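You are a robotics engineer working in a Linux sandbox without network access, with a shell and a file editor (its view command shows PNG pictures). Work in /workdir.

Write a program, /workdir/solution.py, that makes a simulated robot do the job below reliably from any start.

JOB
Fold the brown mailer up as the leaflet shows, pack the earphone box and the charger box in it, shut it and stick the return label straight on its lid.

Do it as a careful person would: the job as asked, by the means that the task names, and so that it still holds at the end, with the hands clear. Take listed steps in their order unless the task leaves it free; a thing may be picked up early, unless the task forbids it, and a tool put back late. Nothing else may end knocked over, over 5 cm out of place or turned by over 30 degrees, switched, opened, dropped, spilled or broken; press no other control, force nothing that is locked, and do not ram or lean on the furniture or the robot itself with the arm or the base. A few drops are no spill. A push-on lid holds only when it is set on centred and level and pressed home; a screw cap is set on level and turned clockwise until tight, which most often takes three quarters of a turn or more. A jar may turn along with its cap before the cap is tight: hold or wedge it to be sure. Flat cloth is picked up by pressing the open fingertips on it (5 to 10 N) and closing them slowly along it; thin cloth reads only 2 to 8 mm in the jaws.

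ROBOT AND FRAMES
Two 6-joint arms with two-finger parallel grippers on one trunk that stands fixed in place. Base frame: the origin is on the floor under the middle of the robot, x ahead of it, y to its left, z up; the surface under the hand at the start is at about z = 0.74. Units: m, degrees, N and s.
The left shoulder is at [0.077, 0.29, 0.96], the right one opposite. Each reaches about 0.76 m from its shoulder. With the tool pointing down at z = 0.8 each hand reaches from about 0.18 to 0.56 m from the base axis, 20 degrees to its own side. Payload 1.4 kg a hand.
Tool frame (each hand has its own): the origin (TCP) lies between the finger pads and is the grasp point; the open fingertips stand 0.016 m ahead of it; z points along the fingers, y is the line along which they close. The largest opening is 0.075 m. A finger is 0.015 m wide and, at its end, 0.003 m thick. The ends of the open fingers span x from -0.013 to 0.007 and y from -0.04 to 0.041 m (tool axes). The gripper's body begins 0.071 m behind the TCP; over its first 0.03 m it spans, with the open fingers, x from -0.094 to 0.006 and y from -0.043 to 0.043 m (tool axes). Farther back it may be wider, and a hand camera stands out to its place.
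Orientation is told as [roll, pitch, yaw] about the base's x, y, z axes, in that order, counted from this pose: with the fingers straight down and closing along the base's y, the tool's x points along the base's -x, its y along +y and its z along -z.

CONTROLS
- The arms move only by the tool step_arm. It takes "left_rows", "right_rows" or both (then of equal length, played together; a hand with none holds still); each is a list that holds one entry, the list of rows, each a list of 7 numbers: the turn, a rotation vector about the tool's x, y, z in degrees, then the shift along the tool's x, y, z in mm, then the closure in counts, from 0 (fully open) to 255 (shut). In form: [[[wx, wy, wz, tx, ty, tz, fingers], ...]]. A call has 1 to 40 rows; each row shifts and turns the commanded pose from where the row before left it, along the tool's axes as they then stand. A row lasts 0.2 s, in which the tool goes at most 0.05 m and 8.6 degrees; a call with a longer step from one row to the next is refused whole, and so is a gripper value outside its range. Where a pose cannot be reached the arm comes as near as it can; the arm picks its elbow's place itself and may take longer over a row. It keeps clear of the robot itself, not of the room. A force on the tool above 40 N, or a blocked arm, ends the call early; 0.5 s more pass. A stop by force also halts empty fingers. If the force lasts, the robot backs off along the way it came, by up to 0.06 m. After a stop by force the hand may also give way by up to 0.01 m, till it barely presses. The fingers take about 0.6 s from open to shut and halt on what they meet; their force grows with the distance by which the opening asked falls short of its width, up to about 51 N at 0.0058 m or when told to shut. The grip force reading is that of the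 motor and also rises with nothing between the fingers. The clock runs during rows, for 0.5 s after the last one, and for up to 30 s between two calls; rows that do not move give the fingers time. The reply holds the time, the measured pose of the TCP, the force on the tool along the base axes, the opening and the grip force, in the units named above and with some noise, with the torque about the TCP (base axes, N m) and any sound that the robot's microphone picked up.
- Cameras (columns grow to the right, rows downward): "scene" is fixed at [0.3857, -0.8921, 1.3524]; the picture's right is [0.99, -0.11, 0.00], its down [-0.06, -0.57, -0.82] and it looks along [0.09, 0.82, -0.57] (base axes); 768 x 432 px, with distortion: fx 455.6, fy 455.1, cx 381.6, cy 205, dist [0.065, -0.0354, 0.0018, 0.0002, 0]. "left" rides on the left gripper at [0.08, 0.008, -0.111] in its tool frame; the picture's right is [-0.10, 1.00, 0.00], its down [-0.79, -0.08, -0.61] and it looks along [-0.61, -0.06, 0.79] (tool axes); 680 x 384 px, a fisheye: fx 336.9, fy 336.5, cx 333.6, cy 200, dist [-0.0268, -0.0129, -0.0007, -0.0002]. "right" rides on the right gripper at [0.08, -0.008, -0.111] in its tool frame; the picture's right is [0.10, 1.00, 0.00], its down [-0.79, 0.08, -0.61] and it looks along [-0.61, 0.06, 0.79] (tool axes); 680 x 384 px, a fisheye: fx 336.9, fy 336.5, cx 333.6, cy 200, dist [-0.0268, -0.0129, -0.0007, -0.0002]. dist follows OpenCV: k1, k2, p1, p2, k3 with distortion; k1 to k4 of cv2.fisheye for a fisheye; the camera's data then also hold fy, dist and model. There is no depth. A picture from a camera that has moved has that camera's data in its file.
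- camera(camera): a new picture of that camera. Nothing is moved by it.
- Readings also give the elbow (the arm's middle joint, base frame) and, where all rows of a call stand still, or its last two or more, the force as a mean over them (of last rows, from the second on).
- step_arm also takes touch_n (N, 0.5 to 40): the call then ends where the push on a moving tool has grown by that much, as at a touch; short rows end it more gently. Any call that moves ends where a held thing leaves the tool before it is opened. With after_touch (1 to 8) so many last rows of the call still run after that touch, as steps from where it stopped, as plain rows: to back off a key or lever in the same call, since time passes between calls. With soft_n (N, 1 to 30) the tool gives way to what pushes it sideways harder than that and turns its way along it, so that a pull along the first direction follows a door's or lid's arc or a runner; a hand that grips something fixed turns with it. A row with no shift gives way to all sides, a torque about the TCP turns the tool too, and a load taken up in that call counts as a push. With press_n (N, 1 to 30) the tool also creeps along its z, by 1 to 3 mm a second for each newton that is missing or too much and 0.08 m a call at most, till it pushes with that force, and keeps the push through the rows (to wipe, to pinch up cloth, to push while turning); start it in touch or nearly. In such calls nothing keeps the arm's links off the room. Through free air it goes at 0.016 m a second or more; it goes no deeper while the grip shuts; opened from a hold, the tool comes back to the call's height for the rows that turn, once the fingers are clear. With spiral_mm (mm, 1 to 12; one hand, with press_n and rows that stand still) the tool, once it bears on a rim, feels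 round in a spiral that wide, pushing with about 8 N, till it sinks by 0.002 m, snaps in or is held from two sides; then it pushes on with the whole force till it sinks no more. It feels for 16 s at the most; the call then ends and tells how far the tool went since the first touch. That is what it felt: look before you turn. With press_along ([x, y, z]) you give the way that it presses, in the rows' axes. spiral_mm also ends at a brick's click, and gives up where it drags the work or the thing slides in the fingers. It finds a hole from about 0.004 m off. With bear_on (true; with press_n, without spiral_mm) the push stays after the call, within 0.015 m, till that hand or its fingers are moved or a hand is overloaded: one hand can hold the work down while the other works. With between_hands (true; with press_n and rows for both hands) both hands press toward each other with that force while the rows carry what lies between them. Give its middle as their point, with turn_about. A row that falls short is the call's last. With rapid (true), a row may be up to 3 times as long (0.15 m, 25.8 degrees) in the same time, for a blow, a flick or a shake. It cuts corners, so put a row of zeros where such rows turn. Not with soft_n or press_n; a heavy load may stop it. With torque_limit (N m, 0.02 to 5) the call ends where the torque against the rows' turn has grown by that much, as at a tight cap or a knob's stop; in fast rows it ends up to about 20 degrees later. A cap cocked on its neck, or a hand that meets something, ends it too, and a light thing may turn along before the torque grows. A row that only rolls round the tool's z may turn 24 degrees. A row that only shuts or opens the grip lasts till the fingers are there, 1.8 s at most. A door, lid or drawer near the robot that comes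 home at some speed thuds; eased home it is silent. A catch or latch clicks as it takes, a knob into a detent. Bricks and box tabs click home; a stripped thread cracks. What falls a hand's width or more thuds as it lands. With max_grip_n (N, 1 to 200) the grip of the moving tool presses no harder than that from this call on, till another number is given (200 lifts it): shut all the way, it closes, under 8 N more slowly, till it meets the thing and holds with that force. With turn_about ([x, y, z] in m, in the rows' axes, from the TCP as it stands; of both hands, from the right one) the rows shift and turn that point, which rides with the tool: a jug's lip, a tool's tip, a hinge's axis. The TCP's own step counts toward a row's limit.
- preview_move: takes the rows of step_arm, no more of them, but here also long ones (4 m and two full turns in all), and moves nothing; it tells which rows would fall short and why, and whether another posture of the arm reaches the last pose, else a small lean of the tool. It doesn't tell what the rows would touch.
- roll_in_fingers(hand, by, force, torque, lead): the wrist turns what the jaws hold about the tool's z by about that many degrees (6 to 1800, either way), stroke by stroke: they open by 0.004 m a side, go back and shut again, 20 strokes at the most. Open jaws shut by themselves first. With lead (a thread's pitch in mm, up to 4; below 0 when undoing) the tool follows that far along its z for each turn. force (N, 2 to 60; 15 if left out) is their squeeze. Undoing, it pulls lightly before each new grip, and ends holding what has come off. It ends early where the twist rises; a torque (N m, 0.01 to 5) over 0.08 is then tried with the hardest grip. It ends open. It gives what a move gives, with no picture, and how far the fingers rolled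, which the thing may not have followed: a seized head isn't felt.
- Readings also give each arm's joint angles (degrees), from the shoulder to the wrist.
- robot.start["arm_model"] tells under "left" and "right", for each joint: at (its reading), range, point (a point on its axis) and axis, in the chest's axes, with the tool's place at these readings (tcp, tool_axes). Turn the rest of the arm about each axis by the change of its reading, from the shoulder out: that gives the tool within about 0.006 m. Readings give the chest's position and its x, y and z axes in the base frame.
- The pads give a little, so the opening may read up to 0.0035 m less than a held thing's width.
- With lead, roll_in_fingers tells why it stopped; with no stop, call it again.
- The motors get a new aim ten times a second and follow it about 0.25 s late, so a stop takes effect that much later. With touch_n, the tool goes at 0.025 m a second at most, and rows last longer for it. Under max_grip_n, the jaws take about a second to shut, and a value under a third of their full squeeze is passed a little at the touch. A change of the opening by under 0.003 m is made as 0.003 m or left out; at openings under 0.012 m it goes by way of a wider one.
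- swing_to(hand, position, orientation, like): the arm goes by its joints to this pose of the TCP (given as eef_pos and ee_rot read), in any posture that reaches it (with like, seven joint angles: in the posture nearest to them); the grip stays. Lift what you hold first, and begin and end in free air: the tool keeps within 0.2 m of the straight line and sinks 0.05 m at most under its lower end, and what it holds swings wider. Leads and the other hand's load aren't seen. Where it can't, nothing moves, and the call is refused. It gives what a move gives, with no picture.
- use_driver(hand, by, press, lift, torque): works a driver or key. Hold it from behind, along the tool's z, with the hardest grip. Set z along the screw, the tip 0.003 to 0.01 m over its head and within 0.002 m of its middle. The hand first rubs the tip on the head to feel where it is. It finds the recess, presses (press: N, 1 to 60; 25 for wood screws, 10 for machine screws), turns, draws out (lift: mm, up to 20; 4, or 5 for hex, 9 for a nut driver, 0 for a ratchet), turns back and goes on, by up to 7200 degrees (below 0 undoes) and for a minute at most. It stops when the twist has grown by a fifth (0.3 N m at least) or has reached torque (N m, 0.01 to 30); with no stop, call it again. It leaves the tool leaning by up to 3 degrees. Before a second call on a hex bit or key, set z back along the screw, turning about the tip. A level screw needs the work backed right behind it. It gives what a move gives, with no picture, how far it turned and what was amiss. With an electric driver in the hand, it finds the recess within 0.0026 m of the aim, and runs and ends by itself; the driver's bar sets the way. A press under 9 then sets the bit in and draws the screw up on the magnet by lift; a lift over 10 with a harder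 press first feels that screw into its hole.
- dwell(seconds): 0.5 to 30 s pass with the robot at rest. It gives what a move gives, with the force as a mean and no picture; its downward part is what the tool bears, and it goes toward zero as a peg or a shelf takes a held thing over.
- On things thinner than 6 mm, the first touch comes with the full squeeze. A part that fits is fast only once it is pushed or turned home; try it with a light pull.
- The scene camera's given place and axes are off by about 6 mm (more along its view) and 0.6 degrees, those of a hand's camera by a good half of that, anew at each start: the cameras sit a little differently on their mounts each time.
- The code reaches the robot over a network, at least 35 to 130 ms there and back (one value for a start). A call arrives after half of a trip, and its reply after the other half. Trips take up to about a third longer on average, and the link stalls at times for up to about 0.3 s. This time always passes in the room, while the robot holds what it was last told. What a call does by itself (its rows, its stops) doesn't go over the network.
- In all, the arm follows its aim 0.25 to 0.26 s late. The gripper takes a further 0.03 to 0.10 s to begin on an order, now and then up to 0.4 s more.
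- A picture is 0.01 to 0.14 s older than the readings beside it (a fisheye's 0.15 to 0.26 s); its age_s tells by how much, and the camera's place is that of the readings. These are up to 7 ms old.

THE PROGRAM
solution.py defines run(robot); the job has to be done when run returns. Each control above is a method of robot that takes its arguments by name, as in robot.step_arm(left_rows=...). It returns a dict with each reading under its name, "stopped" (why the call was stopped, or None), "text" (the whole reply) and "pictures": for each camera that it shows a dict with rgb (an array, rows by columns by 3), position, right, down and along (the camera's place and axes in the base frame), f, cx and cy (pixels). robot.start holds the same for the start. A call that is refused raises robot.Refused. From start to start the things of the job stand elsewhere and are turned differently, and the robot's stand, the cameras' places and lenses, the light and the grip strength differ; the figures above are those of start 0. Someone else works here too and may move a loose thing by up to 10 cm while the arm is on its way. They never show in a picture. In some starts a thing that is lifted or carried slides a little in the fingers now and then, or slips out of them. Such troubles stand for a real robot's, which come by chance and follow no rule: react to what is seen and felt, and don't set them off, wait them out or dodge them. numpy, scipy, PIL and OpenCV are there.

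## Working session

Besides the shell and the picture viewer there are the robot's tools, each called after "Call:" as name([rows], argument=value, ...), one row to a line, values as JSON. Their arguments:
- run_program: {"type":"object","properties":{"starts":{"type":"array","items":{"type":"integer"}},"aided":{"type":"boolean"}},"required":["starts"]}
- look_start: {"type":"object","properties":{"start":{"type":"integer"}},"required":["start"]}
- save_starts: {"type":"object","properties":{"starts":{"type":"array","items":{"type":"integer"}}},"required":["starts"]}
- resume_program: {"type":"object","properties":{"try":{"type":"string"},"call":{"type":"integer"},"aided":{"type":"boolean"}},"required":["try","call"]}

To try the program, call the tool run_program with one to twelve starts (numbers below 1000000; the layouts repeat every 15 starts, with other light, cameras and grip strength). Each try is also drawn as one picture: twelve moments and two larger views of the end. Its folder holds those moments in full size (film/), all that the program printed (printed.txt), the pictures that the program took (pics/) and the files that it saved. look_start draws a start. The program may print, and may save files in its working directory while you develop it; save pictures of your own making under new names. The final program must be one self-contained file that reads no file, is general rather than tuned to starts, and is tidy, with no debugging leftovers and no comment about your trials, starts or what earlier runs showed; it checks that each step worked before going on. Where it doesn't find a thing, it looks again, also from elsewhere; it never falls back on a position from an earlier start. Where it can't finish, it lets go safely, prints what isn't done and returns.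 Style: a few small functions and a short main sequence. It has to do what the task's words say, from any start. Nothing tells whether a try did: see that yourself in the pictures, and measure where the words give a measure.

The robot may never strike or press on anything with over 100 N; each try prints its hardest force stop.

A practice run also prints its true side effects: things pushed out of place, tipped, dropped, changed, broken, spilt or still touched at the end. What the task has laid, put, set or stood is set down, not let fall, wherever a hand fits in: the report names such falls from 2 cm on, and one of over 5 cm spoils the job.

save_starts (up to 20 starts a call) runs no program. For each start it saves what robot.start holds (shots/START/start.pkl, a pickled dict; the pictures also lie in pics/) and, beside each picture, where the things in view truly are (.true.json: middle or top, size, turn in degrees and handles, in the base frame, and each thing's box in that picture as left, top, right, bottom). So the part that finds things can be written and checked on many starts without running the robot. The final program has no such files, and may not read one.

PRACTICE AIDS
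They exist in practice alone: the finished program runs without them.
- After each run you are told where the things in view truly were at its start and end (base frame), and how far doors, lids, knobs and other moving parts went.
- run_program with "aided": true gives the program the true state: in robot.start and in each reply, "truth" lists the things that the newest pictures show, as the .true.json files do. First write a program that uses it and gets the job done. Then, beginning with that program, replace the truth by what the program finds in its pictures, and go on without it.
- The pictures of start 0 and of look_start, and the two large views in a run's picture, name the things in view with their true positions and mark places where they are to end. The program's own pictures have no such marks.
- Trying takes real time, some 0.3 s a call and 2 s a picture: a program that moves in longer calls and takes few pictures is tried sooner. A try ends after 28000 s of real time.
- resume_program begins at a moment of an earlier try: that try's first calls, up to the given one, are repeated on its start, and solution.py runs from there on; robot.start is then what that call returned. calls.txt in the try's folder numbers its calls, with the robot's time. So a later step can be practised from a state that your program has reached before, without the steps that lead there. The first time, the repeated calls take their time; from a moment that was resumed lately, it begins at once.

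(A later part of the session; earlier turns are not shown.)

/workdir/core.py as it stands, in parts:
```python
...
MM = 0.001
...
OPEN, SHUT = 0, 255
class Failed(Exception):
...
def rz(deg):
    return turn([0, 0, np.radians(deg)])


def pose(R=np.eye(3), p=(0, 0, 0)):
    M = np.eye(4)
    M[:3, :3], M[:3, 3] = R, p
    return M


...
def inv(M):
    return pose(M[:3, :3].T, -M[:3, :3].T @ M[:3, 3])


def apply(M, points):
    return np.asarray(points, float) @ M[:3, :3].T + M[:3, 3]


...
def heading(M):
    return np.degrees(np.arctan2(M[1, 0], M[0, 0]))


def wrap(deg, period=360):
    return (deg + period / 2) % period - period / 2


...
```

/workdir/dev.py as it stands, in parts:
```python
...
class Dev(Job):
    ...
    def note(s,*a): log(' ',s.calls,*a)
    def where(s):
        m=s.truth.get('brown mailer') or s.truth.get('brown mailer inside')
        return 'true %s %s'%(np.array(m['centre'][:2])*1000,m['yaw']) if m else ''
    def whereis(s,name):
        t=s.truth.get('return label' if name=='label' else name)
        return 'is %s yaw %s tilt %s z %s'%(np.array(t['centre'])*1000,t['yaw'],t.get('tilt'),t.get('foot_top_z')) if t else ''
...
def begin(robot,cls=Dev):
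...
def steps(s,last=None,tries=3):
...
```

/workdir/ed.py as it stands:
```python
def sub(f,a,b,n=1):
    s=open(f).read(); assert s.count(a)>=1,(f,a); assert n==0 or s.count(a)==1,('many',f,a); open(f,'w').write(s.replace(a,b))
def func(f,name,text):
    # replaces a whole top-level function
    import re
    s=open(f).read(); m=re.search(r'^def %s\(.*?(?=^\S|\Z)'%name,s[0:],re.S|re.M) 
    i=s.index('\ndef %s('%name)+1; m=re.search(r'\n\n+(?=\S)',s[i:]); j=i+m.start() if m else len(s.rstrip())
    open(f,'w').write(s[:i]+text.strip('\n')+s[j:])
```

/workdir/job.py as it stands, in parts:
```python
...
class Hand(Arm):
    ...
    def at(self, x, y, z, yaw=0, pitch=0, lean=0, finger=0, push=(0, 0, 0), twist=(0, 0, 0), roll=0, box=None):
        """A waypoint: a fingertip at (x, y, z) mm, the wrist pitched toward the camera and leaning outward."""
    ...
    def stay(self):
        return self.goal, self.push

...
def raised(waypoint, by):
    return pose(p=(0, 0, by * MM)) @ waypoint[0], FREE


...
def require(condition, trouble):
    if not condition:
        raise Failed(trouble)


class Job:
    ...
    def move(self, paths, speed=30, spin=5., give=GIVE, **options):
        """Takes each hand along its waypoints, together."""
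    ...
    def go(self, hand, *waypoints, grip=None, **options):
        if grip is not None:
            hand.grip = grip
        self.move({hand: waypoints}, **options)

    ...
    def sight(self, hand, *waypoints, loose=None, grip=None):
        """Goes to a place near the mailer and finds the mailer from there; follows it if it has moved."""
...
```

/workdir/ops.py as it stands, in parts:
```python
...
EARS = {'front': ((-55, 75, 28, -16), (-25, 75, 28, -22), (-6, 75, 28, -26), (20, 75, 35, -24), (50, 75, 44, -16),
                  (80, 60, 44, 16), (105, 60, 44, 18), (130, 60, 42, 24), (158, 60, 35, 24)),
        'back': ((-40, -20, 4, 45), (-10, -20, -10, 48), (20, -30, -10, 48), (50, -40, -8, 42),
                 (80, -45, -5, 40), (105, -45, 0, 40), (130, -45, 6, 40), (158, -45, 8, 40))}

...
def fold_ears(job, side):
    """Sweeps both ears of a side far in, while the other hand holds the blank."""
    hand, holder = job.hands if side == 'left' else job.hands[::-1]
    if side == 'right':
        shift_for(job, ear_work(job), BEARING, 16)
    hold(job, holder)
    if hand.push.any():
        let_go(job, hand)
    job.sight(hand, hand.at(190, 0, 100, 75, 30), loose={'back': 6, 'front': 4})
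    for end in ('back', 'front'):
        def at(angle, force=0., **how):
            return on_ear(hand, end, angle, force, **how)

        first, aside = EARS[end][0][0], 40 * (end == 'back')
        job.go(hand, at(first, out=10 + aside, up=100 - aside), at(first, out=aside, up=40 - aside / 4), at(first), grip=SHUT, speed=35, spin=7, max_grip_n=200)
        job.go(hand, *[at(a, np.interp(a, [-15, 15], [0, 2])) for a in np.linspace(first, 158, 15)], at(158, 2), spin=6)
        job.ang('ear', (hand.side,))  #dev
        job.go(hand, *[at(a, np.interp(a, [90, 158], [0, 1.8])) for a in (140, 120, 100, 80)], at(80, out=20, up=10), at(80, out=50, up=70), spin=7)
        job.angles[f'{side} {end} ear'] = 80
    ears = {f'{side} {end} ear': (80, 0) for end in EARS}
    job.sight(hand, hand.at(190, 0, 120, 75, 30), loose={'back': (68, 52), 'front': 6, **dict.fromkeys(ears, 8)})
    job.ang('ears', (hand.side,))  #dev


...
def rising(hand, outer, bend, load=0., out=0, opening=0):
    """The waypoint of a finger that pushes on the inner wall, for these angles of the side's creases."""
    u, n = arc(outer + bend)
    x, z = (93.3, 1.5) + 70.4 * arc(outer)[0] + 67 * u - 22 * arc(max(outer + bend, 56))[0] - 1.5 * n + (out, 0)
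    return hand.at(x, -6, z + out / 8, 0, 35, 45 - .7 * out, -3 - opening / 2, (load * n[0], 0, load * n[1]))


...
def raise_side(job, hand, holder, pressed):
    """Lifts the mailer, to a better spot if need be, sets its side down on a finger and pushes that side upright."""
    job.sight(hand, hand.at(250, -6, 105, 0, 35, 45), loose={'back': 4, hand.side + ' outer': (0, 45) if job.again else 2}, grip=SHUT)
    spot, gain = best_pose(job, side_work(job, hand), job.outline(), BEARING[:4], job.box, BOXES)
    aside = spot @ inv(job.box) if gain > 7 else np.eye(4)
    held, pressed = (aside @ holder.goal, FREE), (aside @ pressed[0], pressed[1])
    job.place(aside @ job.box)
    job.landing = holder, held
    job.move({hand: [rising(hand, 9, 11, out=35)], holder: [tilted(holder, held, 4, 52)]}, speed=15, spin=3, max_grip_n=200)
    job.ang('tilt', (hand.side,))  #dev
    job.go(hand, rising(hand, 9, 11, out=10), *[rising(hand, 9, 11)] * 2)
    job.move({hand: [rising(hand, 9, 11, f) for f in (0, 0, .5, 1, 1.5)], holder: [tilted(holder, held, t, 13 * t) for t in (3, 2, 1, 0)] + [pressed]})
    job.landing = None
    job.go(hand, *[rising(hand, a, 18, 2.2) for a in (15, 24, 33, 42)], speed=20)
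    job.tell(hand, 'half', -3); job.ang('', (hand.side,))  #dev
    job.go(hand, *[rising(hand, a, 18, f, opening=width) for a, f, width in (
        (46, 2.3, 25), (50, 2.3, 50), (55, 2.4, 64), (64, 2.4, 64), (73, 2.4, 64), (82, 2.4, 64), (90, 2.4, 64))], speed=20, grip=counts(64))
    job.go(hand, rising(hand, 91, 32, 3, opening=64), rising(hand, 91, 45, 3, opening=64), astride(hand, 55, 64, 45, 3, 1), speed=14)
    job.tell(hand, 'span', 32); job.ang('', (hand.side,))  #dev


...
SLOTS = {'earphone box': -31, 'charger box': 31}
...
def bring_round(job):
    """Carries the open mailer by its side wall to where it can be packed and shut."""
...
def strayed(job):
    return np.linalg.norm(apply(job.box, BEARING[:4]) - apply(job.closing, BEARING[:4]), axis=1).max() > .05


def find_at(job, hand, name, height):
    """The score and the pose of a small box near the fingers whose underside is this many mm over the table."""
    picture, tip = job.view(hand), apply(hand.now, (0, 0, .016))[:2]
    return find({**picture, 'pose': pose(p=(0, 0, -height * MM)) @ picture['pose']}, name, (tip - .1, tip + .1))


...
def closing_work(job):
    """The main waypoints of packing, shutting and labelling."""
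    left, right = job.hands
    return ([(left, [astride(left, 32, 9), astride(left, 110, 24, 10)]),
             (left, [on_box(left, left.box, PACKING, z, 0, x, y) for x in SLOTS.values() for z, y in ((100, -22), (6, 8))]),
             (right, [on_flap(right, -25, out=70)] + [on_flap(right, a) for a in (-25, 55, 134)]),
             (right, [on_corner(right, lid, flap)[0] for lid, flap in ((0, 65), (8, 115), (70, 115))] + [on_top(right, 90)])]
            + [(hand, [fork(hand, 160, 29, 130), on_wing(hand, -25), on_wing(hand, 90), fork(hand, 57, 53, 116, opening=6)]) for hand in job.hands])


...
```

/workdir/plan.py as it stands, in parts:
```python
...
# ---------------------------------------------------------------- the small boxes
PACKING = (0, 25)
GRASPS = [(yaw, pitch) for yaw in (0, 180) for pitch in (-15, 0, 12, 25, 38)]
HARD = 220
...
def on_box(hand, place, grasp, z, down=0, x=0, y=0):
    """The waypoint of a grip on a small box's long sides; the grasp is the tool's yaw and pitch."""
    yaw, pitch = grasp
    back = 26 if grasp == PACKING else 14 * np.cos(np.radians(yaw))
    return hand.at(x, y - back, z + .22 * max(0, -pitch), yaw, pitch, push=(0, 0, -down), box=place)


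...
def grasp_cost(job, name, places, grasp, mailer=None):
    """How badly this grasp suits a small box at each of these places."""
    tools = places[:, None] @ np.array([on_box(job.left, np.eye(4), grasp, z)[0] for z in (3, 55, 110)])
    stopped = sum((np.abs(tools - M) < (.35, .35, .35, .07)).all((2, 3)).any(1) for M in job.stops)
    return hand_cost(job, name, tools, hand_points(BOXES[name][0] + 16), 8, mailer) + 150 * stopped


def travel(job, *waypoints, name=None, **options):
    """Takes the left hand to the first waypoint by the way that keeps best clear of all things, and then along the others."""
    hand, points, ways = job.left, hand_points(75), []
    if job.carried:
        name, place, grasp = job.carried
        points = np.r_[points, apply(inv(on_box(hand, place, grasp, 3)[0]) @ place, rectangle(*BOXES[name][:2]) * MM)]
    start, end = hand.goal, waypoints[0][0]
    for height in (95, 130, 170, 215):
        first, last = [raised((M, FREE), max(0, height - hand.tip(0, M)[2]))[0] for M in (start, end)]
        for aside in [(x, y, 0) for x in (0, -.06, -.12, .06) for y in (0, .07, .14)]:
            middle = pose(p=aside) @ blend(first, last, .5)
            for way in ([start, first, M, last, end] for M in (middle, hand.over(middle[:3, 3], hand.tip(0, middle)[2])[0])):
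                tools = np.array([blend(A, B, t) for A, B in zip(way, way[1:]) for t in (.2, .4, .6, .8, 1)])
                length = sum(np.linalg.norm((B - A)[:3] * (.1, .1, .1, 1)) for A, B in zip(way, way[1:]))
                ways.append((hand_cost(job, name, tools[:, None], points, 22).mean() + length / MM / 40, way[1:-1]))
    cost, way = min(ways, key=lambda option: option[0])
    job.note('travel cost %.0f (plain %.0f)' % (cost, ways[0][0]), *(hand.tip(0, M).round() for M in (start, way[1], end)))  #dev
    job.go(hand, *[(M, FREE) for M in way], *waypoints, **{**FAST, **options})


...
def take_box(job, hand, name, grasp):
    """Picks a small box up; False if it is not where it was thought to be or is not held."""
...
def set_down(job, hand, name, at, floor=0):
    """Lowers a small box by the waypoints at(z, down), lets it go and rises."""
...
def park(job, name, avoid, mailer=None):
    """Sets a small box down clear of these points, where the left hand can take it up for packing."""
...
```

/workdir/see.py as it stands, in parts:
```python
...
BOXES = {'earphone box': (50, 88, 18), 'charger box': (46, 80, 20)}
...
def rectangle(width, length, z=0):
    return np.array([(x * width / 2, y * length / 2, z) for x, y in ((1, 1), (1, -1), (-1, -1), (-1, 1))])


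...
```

```bash
cd /workdir && sed -n 80,135p runs/085_start1014/log.txt | cut -c1-260; awk '$1>=222 && $1<=232' runs/085_start1014/trace.txt | cut -c1-200; cat ms.py; cat ed.py; grep -h "ANG ear" runs/08[0-4]*/log.txt | cut -c1-150 | head -40
```

```text
== DONE stand the back wall up (cpu 2) resume at 202 t 304.6
  203 best pose [ 390. -220.] -95 cost 1 now 31 room 13 @15 clear 26 support 77 free 105
  206 spots [-215.  -10.  190.  -10.] cost 0
  209 stroke to [ 390. -220.] -95
look 211 r  63 0.70 d [ -4.3 -10.   -0.4] box [ 385. -218.] -92  
  212 stroke to [ 390. -220.] -95
look 214 r  66 0.73 d [ 0.3  3.5 -0.6] box [ 385. -219.] -94  
look 219 l  159 0.68 d [-9.7  5.5  1.5] box [ 382. -210.] -94  
look 223 r  138 0.70 d [-7.1 -0.9  0.8] box [ 381. -217.] -94  back 72(?) front 83(?)
look 232 r  150 0.71 d [ 3.8  0.7 -0.1] box [ 380. -213.] -94  back 54(?) front 83(?) Rfronte 80(?) Rbacke 81(?)
== DONE turn the right ears in (cpu 6) resume at 231 t 371.8
look 235 r  186 0.69 d [ 0.9 -0.9 -0.4] box [ 381. -212.] -94  
look 241 l  111 0.78 d [2.  0.4 0.8] box [ 379. -214.] -95  back 54(?) front 79(?)
look 250 l  137 0.74 d [ 2.8 -1.7  0.5] box [ 382. -218.] -94  back 53(?) front 86(?) Lfronte 80(?) Lbacke 81(?)
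== DONE turn the left ears in (cpu 1) resume at 249 t 408.4
  252 best pose [ 390. -100.] -90 cost 0 now 39 room 14 @2 clear 22 support 140 free 21
  254 spots [-215.  -10.  190.  -10.] cost 0
  257 stroke to [ 390. -100.] -90
look 259 r  105 0.68 d [-0.3 -7.4  0. ] box [ 395. -118.] -90  
  260 stroke to [ 390. -100.] -90
look 262 r  111 0.69 d [ 1.4  1.2 -0.3] box [ 391. -101.] -90  
look 267 r  127 0.55 d [ 0.9  9.1 -0.5] box [ 381. -101.] -90  back 61(?) front 91(?)
look 274 r  344 0.64 d [ 9.2 15.8  2.8] box [367. -91.] -90  back 60(?) front 90(?)
look 277 r  163 0.51 d [-1.4 -1.2  0.1] box [367. -91.] -91  back 61(?) front 90(?)
pinch    279 r tip [ 78.   68.3 135.3] goal [ 77.   70.4 134.9] F [ 1.1  2.5 -0.6] op 2.2
look 282 l  127 0.62 d [ 1.9 -0.9  0.5] box [364. -94.] -92  back 80(?) Louter -0(?)
  282 best pose [ 370. -100.] -95 cost 0 now 17 room 17 @9 clear 21 support 112 free 18
half     286 l tip [167.2  -1.7  92.9] goal [169.5  -6.5  86.5] F [ 0.6 -0.6  0. ] op 0.0
span     288 l tip [92.8 -8.4 55. ] goal [95.  -6.1 54.9] F [ 1.9 -2.3  2.9] op 63.9
astride  293 l tip [88.4 -5.9 44.8] goal [95. -6. 42.] F [ 1.5 -2.5  3.2] op 50.0
  NOTE 296 483.8 ['stopped in row 2 (left hand): the held thing left the tool; the commanded pose is now the measured one']
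astride  297 l tip [91.3 -1.6 23.2] goal [94.9 -5.9 20.1] F [ 0.2 -0.5  2. ] op 25.9
squeeze  299 l tip [92.  -1.7 25.7] goal [95.5 -6.  22. ] F [-3.1  2.7 -0.4] op 8.5
press    301 l tip [92.3 -4.1 23.4] goal [95.5 -6.  20. ] F [-1.3 -0.9 12.9] op 9.2
  NOTE 302 490.6 ['heard: click, click']
press    302 l tip [93.9 -4.4 21.5] goal [95.5 -6.  20. ] F [ 0.9 -2.8 17.1] op 9.2
== DONE fold the left side (cpu 8) resume at 307 t 499.1
DESYNC   309 r tip [251.5  -6.9 107.1] goal [250.1  -5.9 105.1] F [-0.2  0.7 -0.1] op 0.0
look 311 r  134 0.64 d [-2.4 -1.7 -4.8] box [ 371. -101.] -95  back 86(?) Router -0(?)
  311 best pose [ 390. -100.] -90 cost 0 now 20 room 22 @7 clear 116 support 140 free 88
half     315 r tip [166.8  -6.   86.2] goal [169.3  -6.4  86.7] F [ 1.8  2.7 -1.8] op 0.0
span     317 r tip [101.7  -3.8  55.5] goal [95. -6. 55.] F [ 8.8 -2.6  5.9] op 63.9
astride  321 r tip [95.6 -7.4 39.6] goal [95. -6. 42.] F [ 2.1 -0.6  2. ] op 50.4
astride  324 r tip [92.9 -5.2 19.9] goal [95. -6. 20.] F [-1.3  0.3 -0.7] op 25.6
squeeze  326 r tip [93.  -2.3 28.2] goal [95.5 -6.  22. ] F [-2.5  0.2  0.1] op 2.2
!! FAILED 326 the right side has not rolled over ['fold_right_side:346', 'latch_side:295', 'require:85']
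== failure resume at 326 t 527.8
DESYNC   336 l tip [ 85.8  -7.2 110.3] goal [ 83.1  -5.9 111.8] F [ 2.2 -1.6 -0.3] op 23.8
look 338 l  84 0.48 d [-10.2  23.8   2.8] box [380. -93.] -81  
  341 second guess (76, np.float64(0.4444444444444444)) (76, np.float64(0.4444444444444444)) [380.4 -92.8] -79.73064505631616
look 341 l  76 0.44 d [ 0.8  0.9 -1. ] box [380. -93.] -80  
look 346 r  130 0.64 d [-0.2  9.6  1.4] box [374. -95.] -80  back 83(?) Router 41(?)
  346 best pose [ 390. -100.] -80 cost 0 now 8 room 21 @0 clear 119 support 124 free 91
half     350 r tip [160.2  -7.9  91.9] goal [169.3  -6.3  86.8] F [ 1.1  0.9 -0.6] op 0.0
span     352 r tip [ 86.9 -14.4  53.6] goal [95. -6. 55.] F [ 1.4 -0.1  0.4] op 64.4
astride  356 r tip [ 88.9 -14.   34.7] goal [95. -6. 42.] F [ 0.7 -0.7  0.6] op 50.4
222 346.4 step move r tip [189.9   0.   99.3] goal [190.1   0.2 100. ] F [-1.4 -0.9  0. ] op 0.0 q [-27.  20. 111.  56.  60. -97.]
224 350.7 step move r tip [122.1  88.8  14.4] goal [115.9  86.9  14.1] F [0.9 0.1 0.7] op 0.0 q [-26.  51.  94.  31.  45.   4.]
225 355.1 step move r tip [55.4 37.9 11. ] goal [56.6 39.6 10. ] F [-0.2 -2.5  1.1] op 0.0 q [-15.  31. 140. -20.  62.  46.]
226 357.4 step move r tip [151.1  21.7  79.7] goal [151.4  21.7  79.8] F [-0.6 -0.  -1.1] op 0.0 q [-34.  29. 115.  32.  50.  17.]
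227 362.4 step move r tip [107.7 -96.1  12.9] goal [107.9 -91.4  14.4] F [0.2 1.5 1.7] op 0.0 q [-15.   1. 165.  -2.  63. -84.]
228 367.4 step move r tip [ 57.  -47.2   9.4] goal [ 56.6 -39.6  10. ] F [1.  2.2 0.2] op 0.0 q [-13.  33. 123.  35.  49. -62.]
229 369.6 step move r tip [152.5 -23.4  80.4] goal [151.4 -22.1  79.9] F [ 0.6  0.1 -1.7] op 0.0 q [-32.  26. 113.  57.  45. -85.]
230 371.0 step move r tip [190.8  -2.2 119.7] goal [189.8  -0.3 119.9] F [ 0.3 -0.1 -0.8] op 0.0 q [-28.  18. 108.  61.  60. -98.]
231 371.8 step move r tip [190.8  -2.1 119.7] goal [189.8  -0.3 119.9] F [ 0.7 -0.2 -0.2] op 0.0 q [-28.  18. 108.  61.  60. -98.]
# montage of shots: ms.py RUNDIR cols scale n1 n2 ... (n or n:x0,y0,x1,y1)
import sys,pickle,cv2,numpy as np
d='runs/'+sys.argv[1]; cols=int(sys.argv[2]); sc=float(sys.argv[3]); ims=[]
for a in sys.argv[4:]:
    n,*c=a.split(':')
    if n[0]=='L': im=cv2.imread('%s/look_%04d.jpg'%(d,int(n[1:])))
    else: im=cv2.imdecode(pickle.load(open('%s/shot_%04d.pkl'%(d,int(n)),'rb'))['jpg'],1)
    if c: x0,y0,x1,y1=map(int,c[0].split(',')); im=im[y0:y1,x0:x1]
    w=int(680*sc); im=cv2.resize(im,(w,int(im.shape[0]*w/im.shape[1])),interpolation=cv2.INTER_CUBIC); cv2.putText(im,n,(4,16),0,.55,(0,0,255),2); ims.append(im)
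h=max(i.shape[0] for i in ims); ims=[np.pad(i,((0,h-i.shape[0]),(0,0),(0,0))) for i in ims]
ims+=[ims[0]*0]*(-len(ims)%cols)
cv2.imwrite('pics/a.png',np.vstack([np.hstack(ims[i:i+cols]) for i in range(0,len(ims),cols)]))
def sub(f,a,b,n=1):
    s=open(f).read(); assert s.count(a)>=1,(f,a); assert n==0 or s.count(a)==1,('many',f,a); open(f,'w').write(s.replace(a,b))
def func(f,name,text):
    # replaces a whole top-level function
    import re
    s=open(f).read(); m=re.search(r'^def %s\(.*?(?=^\S|\Z)'%name,s[0:],re.S|re.M) 
    i=s.index('\ndef %s('%name)+1; m=re.search(r'\n\n+(?=\S)',s[i:]); j=i+m.start() if m else len(s.rstrip())
    open(f,'w').write(s[:i]+text.strip('\n')+s[j:])
  ANG ear 201 ([0.344, -0.2, 0.742], -91.0, 0) back=68 Lbacke=-7 Rbacke=156
  ANG ear 205  front=82 Lfronte=-33 Rbacke=80 Rfronte=171
  ANG ears 210  Rfronte=88
  ANG ear 221 ([0.352, -0.198, 0.742], -93.0, 0) back=60 Lbacke=135
  ANG ear 225  front=78 Lbacke=69 Lfronte=172
  ANG ears 230  Lfronte=89
  ANG ear 202 ([0.384, -0.172, 0.742], -89.0, 0) back=60 Lbacke=-7 Lfronte=-27 Rbacke=150
  ANG ear 206  front=83 Rbacke=77 Rfronte=169
  ANG ears 211  Rfronte=87
  ANG ear 222  back=55 Lbacke=147
  ANG ear 226  Lbacke=76 Lfronte=164
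  ANG ears 231  Lfronte=85
  ANG ear 205 ([0.382, -0.219, 0.742], -91.0, 0) back=56 Lbacke=-7 Rbacke=145 Rfronte=-33
  ANG ear 209  front=82 Rbacke=74 Rfronte=170
  ANG ears 214  Rfronte=88
  ANG ear 225  back=53 Lbacke=144
  ANG ear 229 ([0.384, -0.219, 0.742], -91.0, 0) back=56 Lbacke=74 Lfronte=166
  ANG ears 234  Lfronte=86
  ANG ear 223 ([0.368, -0.203, 0.742], -92.0, 0) back=59 Lbacke=-7 Lfronte=-36 Rbacke=144
  ANG ear 227  front=81 Rbacke=73 Rfronte=172
  ANG ears 232  Rfronte=90
  ANG ear 243 ([0.369, -0.203, 0.742], -92.0, 0) back=54 Lbacke=142
  ANG ear 247 ([0.37, -0.203, 0.742], -92.0, 0) back=56 front=84 Lbacke=72 Lfronte=167
  ANG ears 252  Lfronte=87
  ANG ear 222 ([0.395, -0.275, 0.742], -94.0, 0) back=62 Lbacke=-7 Lfronte=-34 Rbacke=145
  ANG ear 226  front=81 Rbacke=74 Rfronte=172
  ANG ears 231  Rfronte=89
  ANG ear 242 ([0.394, -0.275, 0.742], -93.0, 0) back=51 Lbacke=140
  ANG ear 246 ([0.394, -0.275, 0.741], -93.0, 0) back=56 Lbacke=71 Lfronte=163
  ANG ears 251  Lfronte=84
  ANG ear 221 ([0.382, -0.199, 0.742], -90.0, 0) back=58 Lbacke=-7 Lfronte=-30 Rbacke=144
  ANG ear 225  front=81 Rbacke=73 Rfronte=172
  ANG ears 230  Rfronte=88
  ANG ear 241  back=50 Lbacke=146
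  ANG ear 245 ([0.382, -0.199, 0.741], -90.0, 0) back=56 front=84 Lbacke=74 Lfronte=161
  ANG ears 250  Lfronte=83
  ANG ear 253 ([0.387, -0.216, 0.742], -93.0, 0) back=57 Lfronte=-36 Rbacke=143
  ANG ear 257 ([0.387, -0.216, 0.741], -93.0, 0) front=80 Lbacke=-8 Rbacke=73 Rfronte=172
  ANG ears 262  Rfronte=90
  ANG ear 273 ([0.389, -0.216, 0.742], -94.0, 0) back=50 Lbacke=135
```

```bash
cd /workdir && cat see.py; grep -h -E " packed | in hand " runs/08[1-5]*/log.txt | cut -c1-120 | sort -k2,3 | awk '{$1="";print}' | cut -c1-70 | pr -2 -t -w 150
```

```text
from model import *

# ---------------------------------------------------------------- finding things
BOXES = {'earphone box': (50, 88, 18), 'charger box': (46, 80, 20)}
LABEL = (60, 85, 75)
WORKPLACE = (.1, -.65), (.95, .5)


def from_above(picture, height, corners, cell):
    """The picture laid out on a level this many mm over the table: the cells' places and colours."""
    xs, ys = (np.arange(a, b, cell * MM) for a, b in zip(*corners))
    grid = np.stack(np.meshgrid(xs, ys, [TABLE + height * MM], indexing='ij'), -1)[:, :, 0]
    pixels = project(picture, picture['pose'], grid.reshape(-1, 3)).reshape(len(xs), len(ys), 2)
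    return grid, sample(picture['rgb'], pixels)


def table_colour(picture):
    """The colour in which this camera shows the bare table, the bluest of the large light surfaces."""
    rgb = cv2.GaussianBlur(picture['rgb'].astype(np.float32), (0, 0), 2)
    seen = from_above({**picture, 'rgb': rgb, 'pose': camera_pose(picture)}, 0, ((.34, -.38), (.64, .15)), 5)[1].reshape(-1, 3)
    seen = seen[np.isfinite(seen[:, 0])]
    seen = seen if len(seen) > 500 else rgb[::8, ::8].reshape(-1, 3)
    seen = seen[seen.sum(1) > .55 * np.percentile(seen.sum(1), 90)]
    seen = seen[np.abs(brownness(seen) - np.percentile(brownness(seen), 12)) < .03]
    return (np.median(seen / seen.sum(1, keepdims=True), 0) * np.percentile(seen.sum(1), 70)).astype(np.float32)


def likeness(name, rgb, cell):
    """How much each cell looks like the thing, from -1 to 1; 0 where nothing can be told."""
    def shaped(image, how, size):
        return cv2.morphologyEx(np.nan_to_num(image, nan=-1), how, np.ones((size // cell | 1,) * 2))

    r, g, b = np.moveaxis(rgb / (rgb.sum(-1, keepdims=True) + .1), -1, 0)
    bright = rgb.mean(-1)
    if name == 'mailer':
        like = np.minimum(r - b - .08, .3 - r + b) * 30 * (bright > .3)
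    elif name == 'label':
        like = shaped(np.minimum((bright - .65) * 4, (.12 - np.abs(r - b)) * 20), cv2.MORPH_CLOSE, 4)
        like *= shaped(bright, cv2.MORPH_OPEN, 28) < np.maximum(.6, .7 * shaped(bright, cv2.MORPH_CLOSE, 8))
    elif name == 'stuck label':
        like = shaped((.08 - np.abs(r - b)) * 25, cv2.MORPH_CLOSE, 6)
    else:
        like = np.minimum(g - r - .07, .12 - np.abs(g - b)) * 25 if name == 'earphone box' else np.minimum(r - b - .26, r - g - .16) * 25
        like = shaped(like, cv2.MORPH_CLOSE, 14)
    return np.where(np.isfinite(bright), like.clip(-1, 1), 0).astype(np.float32)


def match(grid, image, outlines, yaws, ring):
    """The score and the pose at which the outlines (mm, by yaw) hold the most of the image, and a ring round them the least."""
    cell, best = (grid[1, 0, 0] - grid[0, 0, 0]) / MM, (-1, None)
    for yaw in yaws:
        polygons = outlines(yaw)
        half = int((max(np.abs(p).max() for p in polygons) + ring) / cell) + 1
        inside = np.zeros((2 * half + 1,) * 2, np.uint8)
        for p in polygons:
            cv2.fillPoly(inside, [np.rint((p[:, ::-1] / cell + half) * 16).astype(np.int32)], 1, shift=4)
        around = (cv2.distanceTransform(1 - inside, cv2.DIST_L2, 3) * cell <= ring) - inside
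        stencil = np.float32(inside - 1. * around)
        fit = cv2.filter2D(image, -1, stencil / np.abs(stencil).sum(), borderType=cv2.BORDER_CONSTANT)
        if fit.max() > best[0]:
            best = fit.max(), pose(rz(yaw), (*grid.reshape(-1, 3)[fit.argmax(), :2], TABLE))
    return best


def rectangle(width, length, z=0):
    return np.array([(x * width / 2, y * length / 2, z) for x, y in ((1, 1), (1, -1), (-1, -1), (-1, 1))])


def cast(picture, place, points, height):
    """Where the camera sees points (mm, from this place on the table) on a level of this height."""
    eye = (picture['pose'] - place)[:3, 3] / MM
    return (eye + (points - eye) * (eye[2] - height) / np.maximum(eye[2] - points[:, 2:], .3 * eye[2]))[:, :2]


def find_mailer(picture, angles, near=None, turned=24):
    """The score and the pose of the mailer: anywhere, or turned about like this pose."""
    grid, rgb = from_above(picture, 0, ((0, -.75), (.95, .45)), 6)
    panels = [apply(M, np.pad(PANELS[name][3], ((0, 0), (0, 1))) * MM) / MM for name, M in fold(angles).items()]
    yaws = range(0, 360, 4) if near is None else heading(near) + np.arange(-turned, turned + 1, 3)
    for _ in range(1 + bool(angles)):
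        place = pose(p=(.4, -.15, TABLE)) if near is None else near
        score, near = match(grid, likeness('mailer', rgb, 6), lambda yaw: [cast(picture, place, p @ rz(yaw).T, 0) for p in panels], yaws, 25)
    return score, near


def find(picture, name, corners=WORKPLACE):
    """The score and the pose of a small box or of the label; its Y runs along the thing, away from the robot."""
    width, length, height = BOXES.get(name, LABEL)
    grid, rgb = from_above(picture, height, corners, 3)
    _, found = match(grid, likeness(name, rgb, 3), lambda yaw: [(rectangle(width, length) @ rz(yaw).T)[:, :2]], range(-180, 0, 9), 15)
    body = np.r_[rectangle(width, length, height), rectangle(width, length, 0 if name in BOXES else height)]

    def silhouette(yaw):
        return [cv2.convexHull(np.float32(cast(picture, found, body @ rz(yaw).T, height)))[:, 0]]

    grid, rgb = from_above(picture, height, (found[:2, 3] - .09, found[:2, 3] + .09), 1)
    return match(grid, likeness(name, rgb, 1), silhouette, heading(found) + np.arange(-10, 11), 12)


def find_edge(pictures, outward, span, turns):
    """The frame, with X outward, of the nearest long straight line where the bare table ends; None if there is none."""
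    found = []
    for yaw in outward + np.array(turns):
        F = pose(rz(yaw), (.47, -.1, 0))
        votes = 0
        for picture in pictures:
            grid, rgb = from_above({**picture, 'pose': inv(F) @ picture['pose']}, 0, ((span[0] - .02, -.25), (span[1], .25)), 3)
            rgb = cv2.blur(rgb, (3, 1))
            inner, outer = rgb[:-4], rgb[4:]
            bare = (np.abs(brownness(inner)) < .025) & (inner.mean(-1) > .55)
            darker = outer.mean(-1) < .75 * inner.mean(-1) if outward else False
            other = (brownness(outer) - brownness(inner) > .028) & (brownness(outer) < (.4 if outward == 90 else .09)) if outward in (0, 90) else False
            votes = votes + (bare & (darker | other))
        share = np.convolve(np.minimum(votes, 1).mean(1), np.ones(3) / 3, 'same')
        found += [(s, d, F @ pose(p=(d, 0, TABLE))) for s, d in zip(share, grid[2:-2, 0, 0])]
    top = max(s for s, *_ in found)
    first = min(d for s, d, _ in found if s >= .6 * top)
    find_edge.top = top  #dev
    return max((f for f in found if f[1] < first + .03), key=lambda f: f[0])[2] if top > .2 else None


def outside(place, points, low, high):
    """How far (mm) the points are outside a block that spans from low to high in this frame."""
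    local = apply(inv(place), points) / MM
    beyond = np.maximum(low - local, local - high)
    return np.linalg.norm(np.maximum(beyond, 0), axis=-1) + np.minimum(beyond.max(-1), 0)


class Site:
    """The table's edges and the things that stand on it."""

    def __init__(self):
        self.things, self.edges = {}, {}

    def support(self, points):
        """How far (mm) the points are from dropping off the table."""
        return np.min([-apply(inv(F), points)[..., 0] for name, F in self.edges.items() if name != 'leaflet'], 0) / MM

    def clearance(self, points, boxes=(), feeder=True, leaflet=True):
        """How far (mm) the points keep from the leaflet, the label feeder and these small boxes."""
        ahead, _, up = np.moveaxis(apply(inv(self.edges['leaflet']), points) / MM, -1, 0)
        gaps = [.45 * up - ahead] * leaflet
        if feeder:
            gaps += [outside(self.things['label'], points, *block) for block in (((-60, -19, -200), (60, 99, 75)), ((-38, -51, 12), (38, 0, 86)))]
        for name in boxes:
            width, length, height = BOXES[name]
            gaps.append(outside(self.things[name], points, (-width / 2, -length / 2, -200), (width / 2, length / 2, height)))
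        return np.min(gaps, 0)
 in hand earphone box 0.66 [-1.2 -0.7 2.7] 4.0				    in hand charger box 0.52 [2.8 1.1 2.6] -0.5 is [354. -2. 846.] yaw -7
 in hand earphone box 0.67 [-0.4 0.8 3.7] 0.9				    packed charger box 0.69 [-34.3 18.2]
 in hand earphone box 0.69 [-1. -0.4 2.6] 2.4				    packed charger box 0.72 [-33. 20.8]
 in hand charger box 0.62 [ 1.6 -5. 0.5] 1.2				    packed charger box 0.58 [-35.5 17.9] is [366. -7. 753.] yaw -4.0 tilt
 in hand earphone box 0.69 [ 1.3 -6.3 3.5] -1.3 is [348. -74. 843.] ya	    packed charger box 0.76 [-31.6 21.5] is [402. -32. 753.] yaw 170.0 ti
 in hand charger box 0.54 [1.9 0.5 1.4] 1.2				    packed charger box 0.81 [-33.2 22.1] is [403. -34. 753.] yaw 169.0 ti
 in hand charger box 0.18 [-0.6 26.8 -3.5] 24.0				    packed charger box 0.75 [-35.2 21.6]
 in hand earphone box 0.67 [-0.3 2.9 2.1] 2.2 is [380. -94. 844.] yaw	    packed charger box 0.73 [-35.2 19.7]
 in hand earphone box 0.60 [-4.3 2.5 0.1] 1.9				    packed charger box 0.60 [-34.2 17.6]
 in hand earphone box 0.65 [-0.5 -3.2 4.1] 4.0 is [379. -91. 840.] yaw	    packed charger box 0.68 [-34.2 13.6] is [ 438. -104. 753.] yaw 167.0
 in hand earphone box 0.70 [-0.5 5.5 2.1] -0.3 is [373. -90. 846.] yaw	    packed charger box 0.75 [-36.9 14.9] is [402. -26. 753.] yaw 169.0 ti
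 in hand earphone box 0.69 [-0.5 -2.2 1.8] -2.3				    packed charger box 0.69 [-33.3 15.9]
 in hand earphone box 0.68 [-1.5 -1.3 2.5] 1.1				    packed charger box 0.67 [-33.8 19.6] is [391. -20. 753.] yaw 170.0 ti
 in hand charger box 0.55 [1.4 5.4 0.8] 5.1 is [359. -12. 846.] yaw -3	    packed charger box 0.74 [-32.9 20.4] is [401. -47. 753.] yaw 164.0 ti
 in hand earphone box 0.66 [-1.7 -0.7 3.9] 0.7				    packed charger box 0.65 [-33.7 14.1] is [386. -90. 753.] yaw 161.0 ti
 in hand earphone box 0.66 [-1.2 -5.7 4.2] 1.2 is [378. -89. 842.] yaw	    packed charger box 0.64 [-35.9 26.5] is [385. 14. 753.] yaw 1.0 tilt
 in hand earphone box 0.68 [-2.1 0.3 3.3] 1.5 is [ 410. -159. 843.] ya	    packed charger box 0.54 [-32.1 12.6] is [358. -8. 753.] yaw 174.0 til
 in hand charger box 0.22 [-57.1 -45.2 -1.7] 14.2 is [492. 100. 750.]	    packed charger box 0.87 [-32.3 20.1] is [446. -76. 753.] yaw -12.0 ti
 in hand charger box 0.57 [-2.3 -9.7 1.3] -10.0 is [385. -33. 844.] ya	    packed charger box 0.59 [-33.4 16.9] is [367. 1. 753.] yaw -7.0 tilt
 in hand charger box 0.57 [-0.1 -7.2 4.3] 8.3 is [386. -32. 842.] yaw	    packed earphone box 0.79 [29. 25.2]
 in hand charger box 0.59 [-2.1 -4.2 2.1] -4.7				    packed earphone box 0.73 [28.6 19.7]
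 in hand charger box 0.57 [2.3 1.1 1. ] 3.1				    packed earphone box 0.79 [28.7 25.8]
 in hand earphone box 0.62 [1.6 7.3 1.2] 2.2 is [ 355. -149. 846.] yaw	    packed earphone box 0.77 [29.2 26.2] is [363. -72. 752.] yaw -6.0 til
 in hand charger box 0.51 [-1.4 -0.3 3.2] -2.2				    packed earphone box 0.71 [28.3 18.2] is [390. -93. 752.] yaw 169.0 ti
 in hand earphone box 0.63 [-0.7 -4.7 5.4] 4.2 is [372. -82. 840.] yaw	    packed earphone box 0.67 [33.2 29.9]
 in hand charger box 0.53 [-1. 3.5 2.6] -2.9 is [ 424. -104. 847.] yaw	    packed earphone box 0.79 [27.9 27.1] is [395. -92. 752.] yaw 170.0 ti
 in hand charger box 0.57 [0.6 2.5 0.6] 0.3 is [393. -29. 845.] yaw 16	    packed earphone box 0.68 [28.7 19. ] is [382. -92. 752.] yaw 169.0 ti
 in hand charger box 0.61 [ 1.8 -0.4 1.7] -0.0				    packed earphone box 0.76 [26.2 24.7]
 in hand earphone box 0.68 [-1.2 2.8 3.1] -1.5 is [368. -47. 845.] yaw	    packed earphone box 0.74 [27.8 24.6]
 in hand earphone box 0.68 [-0.6 -2.1 4.2] -0.1 is [341. -69. 843.] ya	    packed earphone box 0.79 [28.7 21.9]
 in hand charger box 0.56 [-1. 2.1 1.3] -6.6 is [391. -34. 846.] yaw 1	    packed earphone box 0.70 [31. 27.5] is [ 427. -167. 752.] yaw -13.0 t
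 in hand charger box 0.61 [2. 5.5 3.2] 2.2 is [381. -25. 847.] yaw 170	    packed earphone box 0.77 [28.7 22.9] is [392. -90. 752.] yaw 169.0 ti
 in hand charger box 0.62 [-0.1 4.1 2. ] 3.4 is [376. -91. 846.] yaw 1	    packed earphone box 0.67 [30.2 17.4] is [ 362. -149. 752.] yaw 160.0
 in hand charger box 0.59 [-0.3 -0.2 1.7] 5.3 is [372. 12. 845.] yaw 2	    packed earphone box 0.78 [28.2 25.2] is [388. -83. 752.] yaw 170.0 ti
 in hand charger box 0.57 [ 3.4 11.5 0.1] 2.9 is [352. -7. 848.] yaw 1	    packed earphone box 0.71 [27.9 17.8] is [380. -50. 752.] yaw -1.0 til
 in hand earphone box 0.65 [-2.6 -4.3 2.7] 0.2 is [ 410. -142. 843.] y	    packed earphone box 0.75 [29.1 21.4] is [356. -71. 752.] yaw -6.0 til
 in hand earphone box 0.70 [-0.4 0.4 -1.2] 1.2 is [354. -65. 846.] yaw	    packed earphone box 0.79 [29.8 21.7] is [ 431. -135. 752.] yaw 169.0
 in hand charger box 0.57 [-3.5 -5.4 5.2] -4.6 is [426. -75. 843.] yaw	    packed earphone box 0.75 [28.1 21.8] is [365. -62. 752.] yaw -4.0 til
```

```bash
cd /workdir && mkdir -p old/v085 && cp core.py model.py see.py job.py plan.py ops.py main.py old/v085/ && cat > /tmp/e.py <<'EOF'
from ed import *
# 3: reach
sub('ops.py',"job.move({hand: [rising(hand, 9, 11, out=35)], holder:","job.move({hand: [hand.at(250, -6, 105, 0, 35, 45), rising(hand, 9, 11, out=35)], holder:")
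# 1: ears
sub('ops.py',"(130, -45, 6, 40), (158, -45, 8, 40))}","(130, -45, 6, 40), (176, -45, 8, 40))}")
sub('ops.py',"first, aside = EARS[end][0][0], 40 * (end == 'back')","first, last, aside = EARS[end][0][0], EARS[end][-1][0], 40 * (end == 'back')")
sub('ops.py',"for a in np.linspace(first, 158, 15)], at(158, 2), spin=6)","for a in np.linspace(first, last, 16)], at(last, 2), spin=6)")
sub('ops.py',"for a in (140, 120, 100, 80)], at(80, out=20","for a in np.linspace(last - 18, 80, 5)], at(80, out=20")
# 2: packing
sub('plan.py',"PACKING = (0, 25)","PACKING = (0, 34)")
sub('plan.py',"    back = 26 if grasp == PACKING else 14 * np.cos(np.radians(yaw))\n","    back = (9 - .14 * pitch) * np.cos(np.radians(yaw))\n")
sub('plan.py','''"""The waypoint of a grip on a small box's long sides;''','''"""The waypoint of a grip on the middle of a small box's long sides;''')
sub('plan.py',"        points = np.r_[points, apply(inv(on_box(hand, place, grasp, 3)[0]) @ place, rectangle(*BOXES[name][:2]) * MM)]",
 "        load = np.r_[rectangle(*BOXES[name][:2]), [(0, 0, -30)]] * MM\n        points = np.r_[points, apply(inv(on_box(hand, place, grasp, 3)[0]) @ place, load)]")
sub('main.py',"        if job.carried:\n","        if job.carried and job.left.opening > .03:\n")
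sub('ops.py',"for z, y in ((100, -22), (6, 8))]","for z, y in ((105, -22), (6, 3))]")
func('ops.py','pack','''
def pick_up(job, name):
    """Grips a small box the way it is to be packed, after moving it to where that can be done."""
    things = job.site.things
    for _ in range(5):
        ends = np.array([things[name], things[name] @ pose(rz(180))])
        costs = grasp_cost(job, name, ends, PACKING)
        things[name] = ends[costs.argmin()]
        job.note('pack', name, costs ** .5, things[name][:2, 3] / MM, round(heading(things[name])))  #dev
        if costs.min() > HARD:
            park(job, name, np.zeros((0, 3)))
        elif take_box(job, job.left, name, PACKING):
            return
    raise Failed(f'the {name} could not be taken')


def slip_of(job, name, z):
    """Sees that the small box is still held, with the fingertips z mm high; gives how far it lies ahead of its place in the fingers."""
    hand = job.left
    score, seen = find_at(job, hand, name, z - 3)
    slip = inv(hand.now @ inv(on_box(hand, np.eye(4), PACKING, z)[0])) @ seen
    job.note('in hand', name, '%.2f' % score, slip[:3, 3] / MM, '%.1f' % wrap(heading(slip), 180), job.whereis(name), job.where())  #dev
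    require(hand.opening > .03 and score > .35, f'the {name} has slipped in the fingers')
    return slip[1, 3]


def lies_in(job, name):
    score, seen = find_at(job, job.left, name, 3)
    middle = (inv(job.left.box) @ seen)[:2, 3] / MM
    job.note('packed', name, '%.2f' % score, middle, job.whereis(name), job.where())  #dev
    return score > .3 and (np.abs(middle) < (70, 45)).all()


def pack(job, name):
    def over(y):
        return on_box(hand, hand.box, PACKING, 105, 0, SLOTS[name], y)

    hand = job.left
    if job.again:
        travel(job, over(-22), grip=OPEN)
        job.sight(hand, over(-10), loose={'lid': 3})
    if not (job.again and lies_in(job, name)):
        if strayed(job):
            bring_round(job)
        pick_up(job, name)
        job.go(hand, *[on_box(hand, job.site.things[name], PACKING, z) for z in (15, 45)], speed=15)
        slip_of(job, name, 45)
        travel(job, over(-22), over(-10), speed=28)
        slip = slip_of(job, name, 105)
        job.sight(hand, hand.stay(), loose={'lid': 3})
        slot = hand.box @ pose(p=hand.flip @ (SLOTS[name] * MM, .003 - np.clip(slip, -.004, .008), 0))
        set_down(job, hand, name, lambda z, down: on_box(hand, slot, PACKING, z, down), 3)
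        require(lies_in(job, name), f'the {name} does not lie in the mailer')
    job.go(hand, raised(over(-22), 10))
    job.done.add(name)
''')
EOF
PYTHONPATH=. python3 /tmp/e.py && cat mocks.sh && sed -n 1,80p mock2.py
```

```text
sed 's#/tmp/mock#/tmp/mock2#g' mock.py > mock2.py
timeout 570 python3 mock.py $1 > /tmp/m1.txt 2>&1 &
timeout 570 python3 mock2.py $2 > /tmp/m2.txt 2>&1; wait; cp /tmp/mock2/log[0-9]*.txt /tmp/mock/; rm /tmp/mock2/log*; cat /tmp/m1.txt /tmp/m2.txt | cut -c1-330
# kinematic stand-in for smoke tests: the world is what the job believes
import os; os.environ['OMP_NUM_THREADS']=os.environ['OPENBLAS_NUM_THREADS']='1'
from t9 import *
import dev, inspect
class Mock:
    class Refused(Exception): pass
    def __init__(m,i):
        m.world=offline(i); m.start=dict(m.world.robot.start); m.t=0; m.op={'left':75,'right':75}; m.job=None; m.near={}
    def callers(m): return [f.name for f in traceback.extract_stack()]
    def reply(m,text=''):
        r={'t':m.t,'text':text,'stopped':None}
        for h in m.job.hands:
            M=h.fk(h.wanted); s=h.side
            r.update({s+'_eef_pos':M[:3,3],s+'_ee_rot':Rotation.from_matrix(M[:3,:3]@DOWN).as_euler('xyz',degrees=True),s+'_joint angles':np.insert(np.degrees(h.wanted),2,0),s+'_opening':m.op[s]*MM,s+'_contact_force':np.zeros(3),s+'_ft_torque':np.zeros(3)})
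        return r
    def step_arm(m,**kw):
        c=m.callers()
        for s in m.op:
            if s+'_rows' in kw:
                rows=kw[s+'_rows'][0]; assert 0<len(rows)<=40; g=rows[-1][6]; assert isinstance(g,int) and 0<=g<=255
                w={'pry':63,'grip_wall':63,'take_box':48,'pack':48,'park':48,'latch_side':9,'grip_side':9,'fold_left_side':9,'fold_right_side':9,'bring_round':9,'fold_wing':5.4,'hold_lid':2,'take_lid':2,'fold_flap':2,'fold_wings':2}
                m.op[s]=max(75*(1-g/255),([w[k] for k in c[::-1] if k in w]+[0])[0]*(g==255))
        m.t+=.5+.2*len(rows)
        return m.reply('heard: click, click' if 'latch_side' in c else '')
    def swing_to(m,**kw): return m.reply()
    def camera(m,camera):
        j=m.job; p=dict(m.start['pictures'][camera]); h=getattr(j,camera,None); C=h.now@h.given_mount if h else camera_pose(p)
        known='find the other things' in j.done; w=j if known else m.world; E=m.world.site.edges
        im=np.full(p['rgb'].shape,.6,np.float32)
        def poly(P,col):
            P=np.array(P); P=np.concatenate([np.linspace(a,b,12) for a,b in zip(P,np.roll(P,-1,0))])
            cv2.fillPoly(im,[np.rint(project(p,C,P)*8).clip(-1e5,1e5).astype(np.int32)],col,cv2.LINE_8,3)
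        x0,y1,y0,x1=E['near'][0,3],E['left'][1,3],E['right'][1,3],E['leaflet'][0,3]
        poly([(x0,y0,TABLE),(x1,y0,TABLE),(x1,y1,TABLE),(x0,y1,TABLE)],(1,1,1)); poly([(x1,y0,TABLE),(x1+.1,y0,TABLE+.2),(x1+.1,y1,TABLE+.2),(x1,y1,TABLE)],(1.3,1.25,1.1))
        A=dict(w.angles); f=[x for x in traceback.extract_stack() if x.name in('is_up','fold_flap','shut_lid') and '(' in x.line.split('loose')[-1] and 'loose' in x.line and 'watcher' not in x.line]
        if f: A.update({'is_up':{'front' if j.angles.get('back',0)>9 else 'back':16},'fold_flap':{'flap':66},'shut_lid':{'lid':91}}[f[0].name])
        for n,M in fold(A).items():
            for z in (0,1.5,3): poly(apply(w.box@M,np.c_[PANELS[n][3],[z]*len(PANELS[n][3])]*MM),(.8,.62,.45))
        T=dict(w.site.things)
        if 'pack' in m.callers() and 'take_box' not in m.callers():
            n=[n for n in SLOTS if n not in j.done][0]; T[n]=j.left.now@inv(on_box(j.left,np.eye(4),PACKING,3)[0]) if j.carried else j.box@pose(p=(-SLOTS[n]*MM,0,.003))
        for n,col in zip(BOXES,((.15,.6,.6),(1,.45,.15))):
            for z in np.linspace(0,BOXES[n][2],8): poly(apply(T[n],rectangle(*BOXES[n][:2],z)*MM),col)
        F=T['label']
        for z in np.linspace(0,74,12)*(C[2,3]>.87 or 'label' in str(m.callers())): poly(apply(F,(rectangle(120,118,z)+(0,40,0))*MM),(.2,.2,.2))
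        if 'stick_label' in m.callers() or 'smooth_label' in m.callers() or 'take_label' in m.callers() and j.left.grip+j.right.grip>=255 and SHUT in (j.left.grip,j.right.grip): F=label_spot(j.right)@pose(p=(0,0,-.005))
        poly(apply(F,rectangle(60,85,75)*MM),(1.2,1.2,1.2))
        for y in range(-30,31,15): poly(apply(F,(rectangle(44,3,75)+(0,y,0))*MM),(.1,.1,.1))
        p['rgb']=(im*j.white[camera]).clip(0,255).astype(np.uint8)
        return {'pictures':{camera:p}}
def watch(m,j):
    # reports how near the hands come to each other and to the things
    adv=Arm.advance
    def advance(h,M,push):
        S=adv(h,M,push); o=j.left if h is j.right else j.right; c=[f for f in m.callers() if f not in('advance','move','go','sight','insist','<dictcomp>','callers','view','look')][-1]
        P=apply(M,hand_points(75*(1-h.grip/255)))
        checks={'hand':cKDTree(P).query(apply(o.goal,hand_points(75*(1-o.grip/255))))[0].min()/MM-35,'room':h.room(M)+3,'site':m.world.site.clearance(P[(P[:,2]<.95)]).min()-3 if (P[:,2]<.95).any() and 'label' not in c else 9}
        for k,v in checks.items():
            if v<0: m.near[c,h.side[0],k]=min(m.near.get((c,h.side[0],k),0),round(float(v)))
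            if v<-4: log('  NEAR',c,h.side[0],k,'%.0f'%v,h.tip(0,M).round(),np.degrees(h.parts[0]).round(),np.round(h.parts[1:]))
        return S
    Hand.advance=advance
if __name__=='__main__':
    os.makedirs('/tmp/mock2',exist_ok=True)
    for i in map(int,sys.argv[1:]):
        os.chdir('/workdir'); LOG[0]=None; m=Mock(i); os.chdir('/tmp/mock2'); open('log.txt','w'); t0=time.time()
        j=m.job=Dev(m); j.aided=False; j.reply=m.start; Dev.dump=lambda s,tag: log('==',tag,s.reply['t']); import plan; plan.mount_shift=lambda *a: np.zeros(3)
        watch(m,j); steps(j,tries=1); os.rename('log.txt','log%d.txt'%i)
        print(i,'t %.0f calls %d real %.0f'%(m.t,j.calls,time.time()-t0),' '.join('%s/%s/%s%d'%(*k,v) for k,v in m.near.items()))
```

```bash
cd /workdir && cat > /tmp/e.py <<'EOF'
from ed import *
func('ops.py','pack','''
def over_slot(hand, name, y=-22):
    return on_box(hand, hand.box, PACKING, 105, 0, SLOTS[name], y)


def has_dropped_in(job, name):
    """Looks whether a small box that has left the fingers lies in the mailer."""
    travel(job, over_slot(job.left, name), grip=OPEN)
    job.sight(job.left, over_slot(job.left, name, -10), loose={'lid': 3})
    return lies_in(job, name)


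def lay_in(job, name):
    hand = job.left
    job.go(hand, *[on_box(hand, job.site.things[name], PACKING, z) for z in (15, 45)], speed=15)
    slip_of(job, name, 45)
    travel(job, over_slot(hand, name), over_slot(hand, name, -10), speed=28)
    slip = slip_of(job, name, 105)
    job.sight(hand, hand.stay(), loose={'lid': 3})
    slot = hand.box @ pose(p=hand.flip @ (SLOTS[name] * MM, .003 - np.clip(slip, -.004, .008), 0))
    set_down(job, hand, name, lambda z, down: on_box(hand, slot, PACKING, z, down), 3)
    require(lies_in(job, name), f'the {name} does not lie in the mailer')


def pack(job, name):
    if not job.again or strayed(job) or not has_dropped_in(job, name):
        if strayed(job):
            bring_round(job)
        pick_up(job, name)
        lay_in(job, name)
    job.go(job.left, raised(over_slot(job.left, name), 10))
    job.done.add(name)
''')
EOF
PYTHONPATH=. python3 /tmp/e.py && cat > solution.py <<'EOF'
import os; os.environ['OMP_NUM_THREADS']=os.environ['OPENBLAS_NUM_THREADS']='1'
import sys; sys.path.insert(0,'/workdir')
import dev
def run(robot): dev.steps(dev.begin(robot),'fold the flap',tries=2)
EOF
(sh mocks.sh "0 1 2 3 4 5 6" "7 8 9 10 11 12 13" > /tmp/mocks_out.txt 2>&1 &)
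```

```text
(no output)
```

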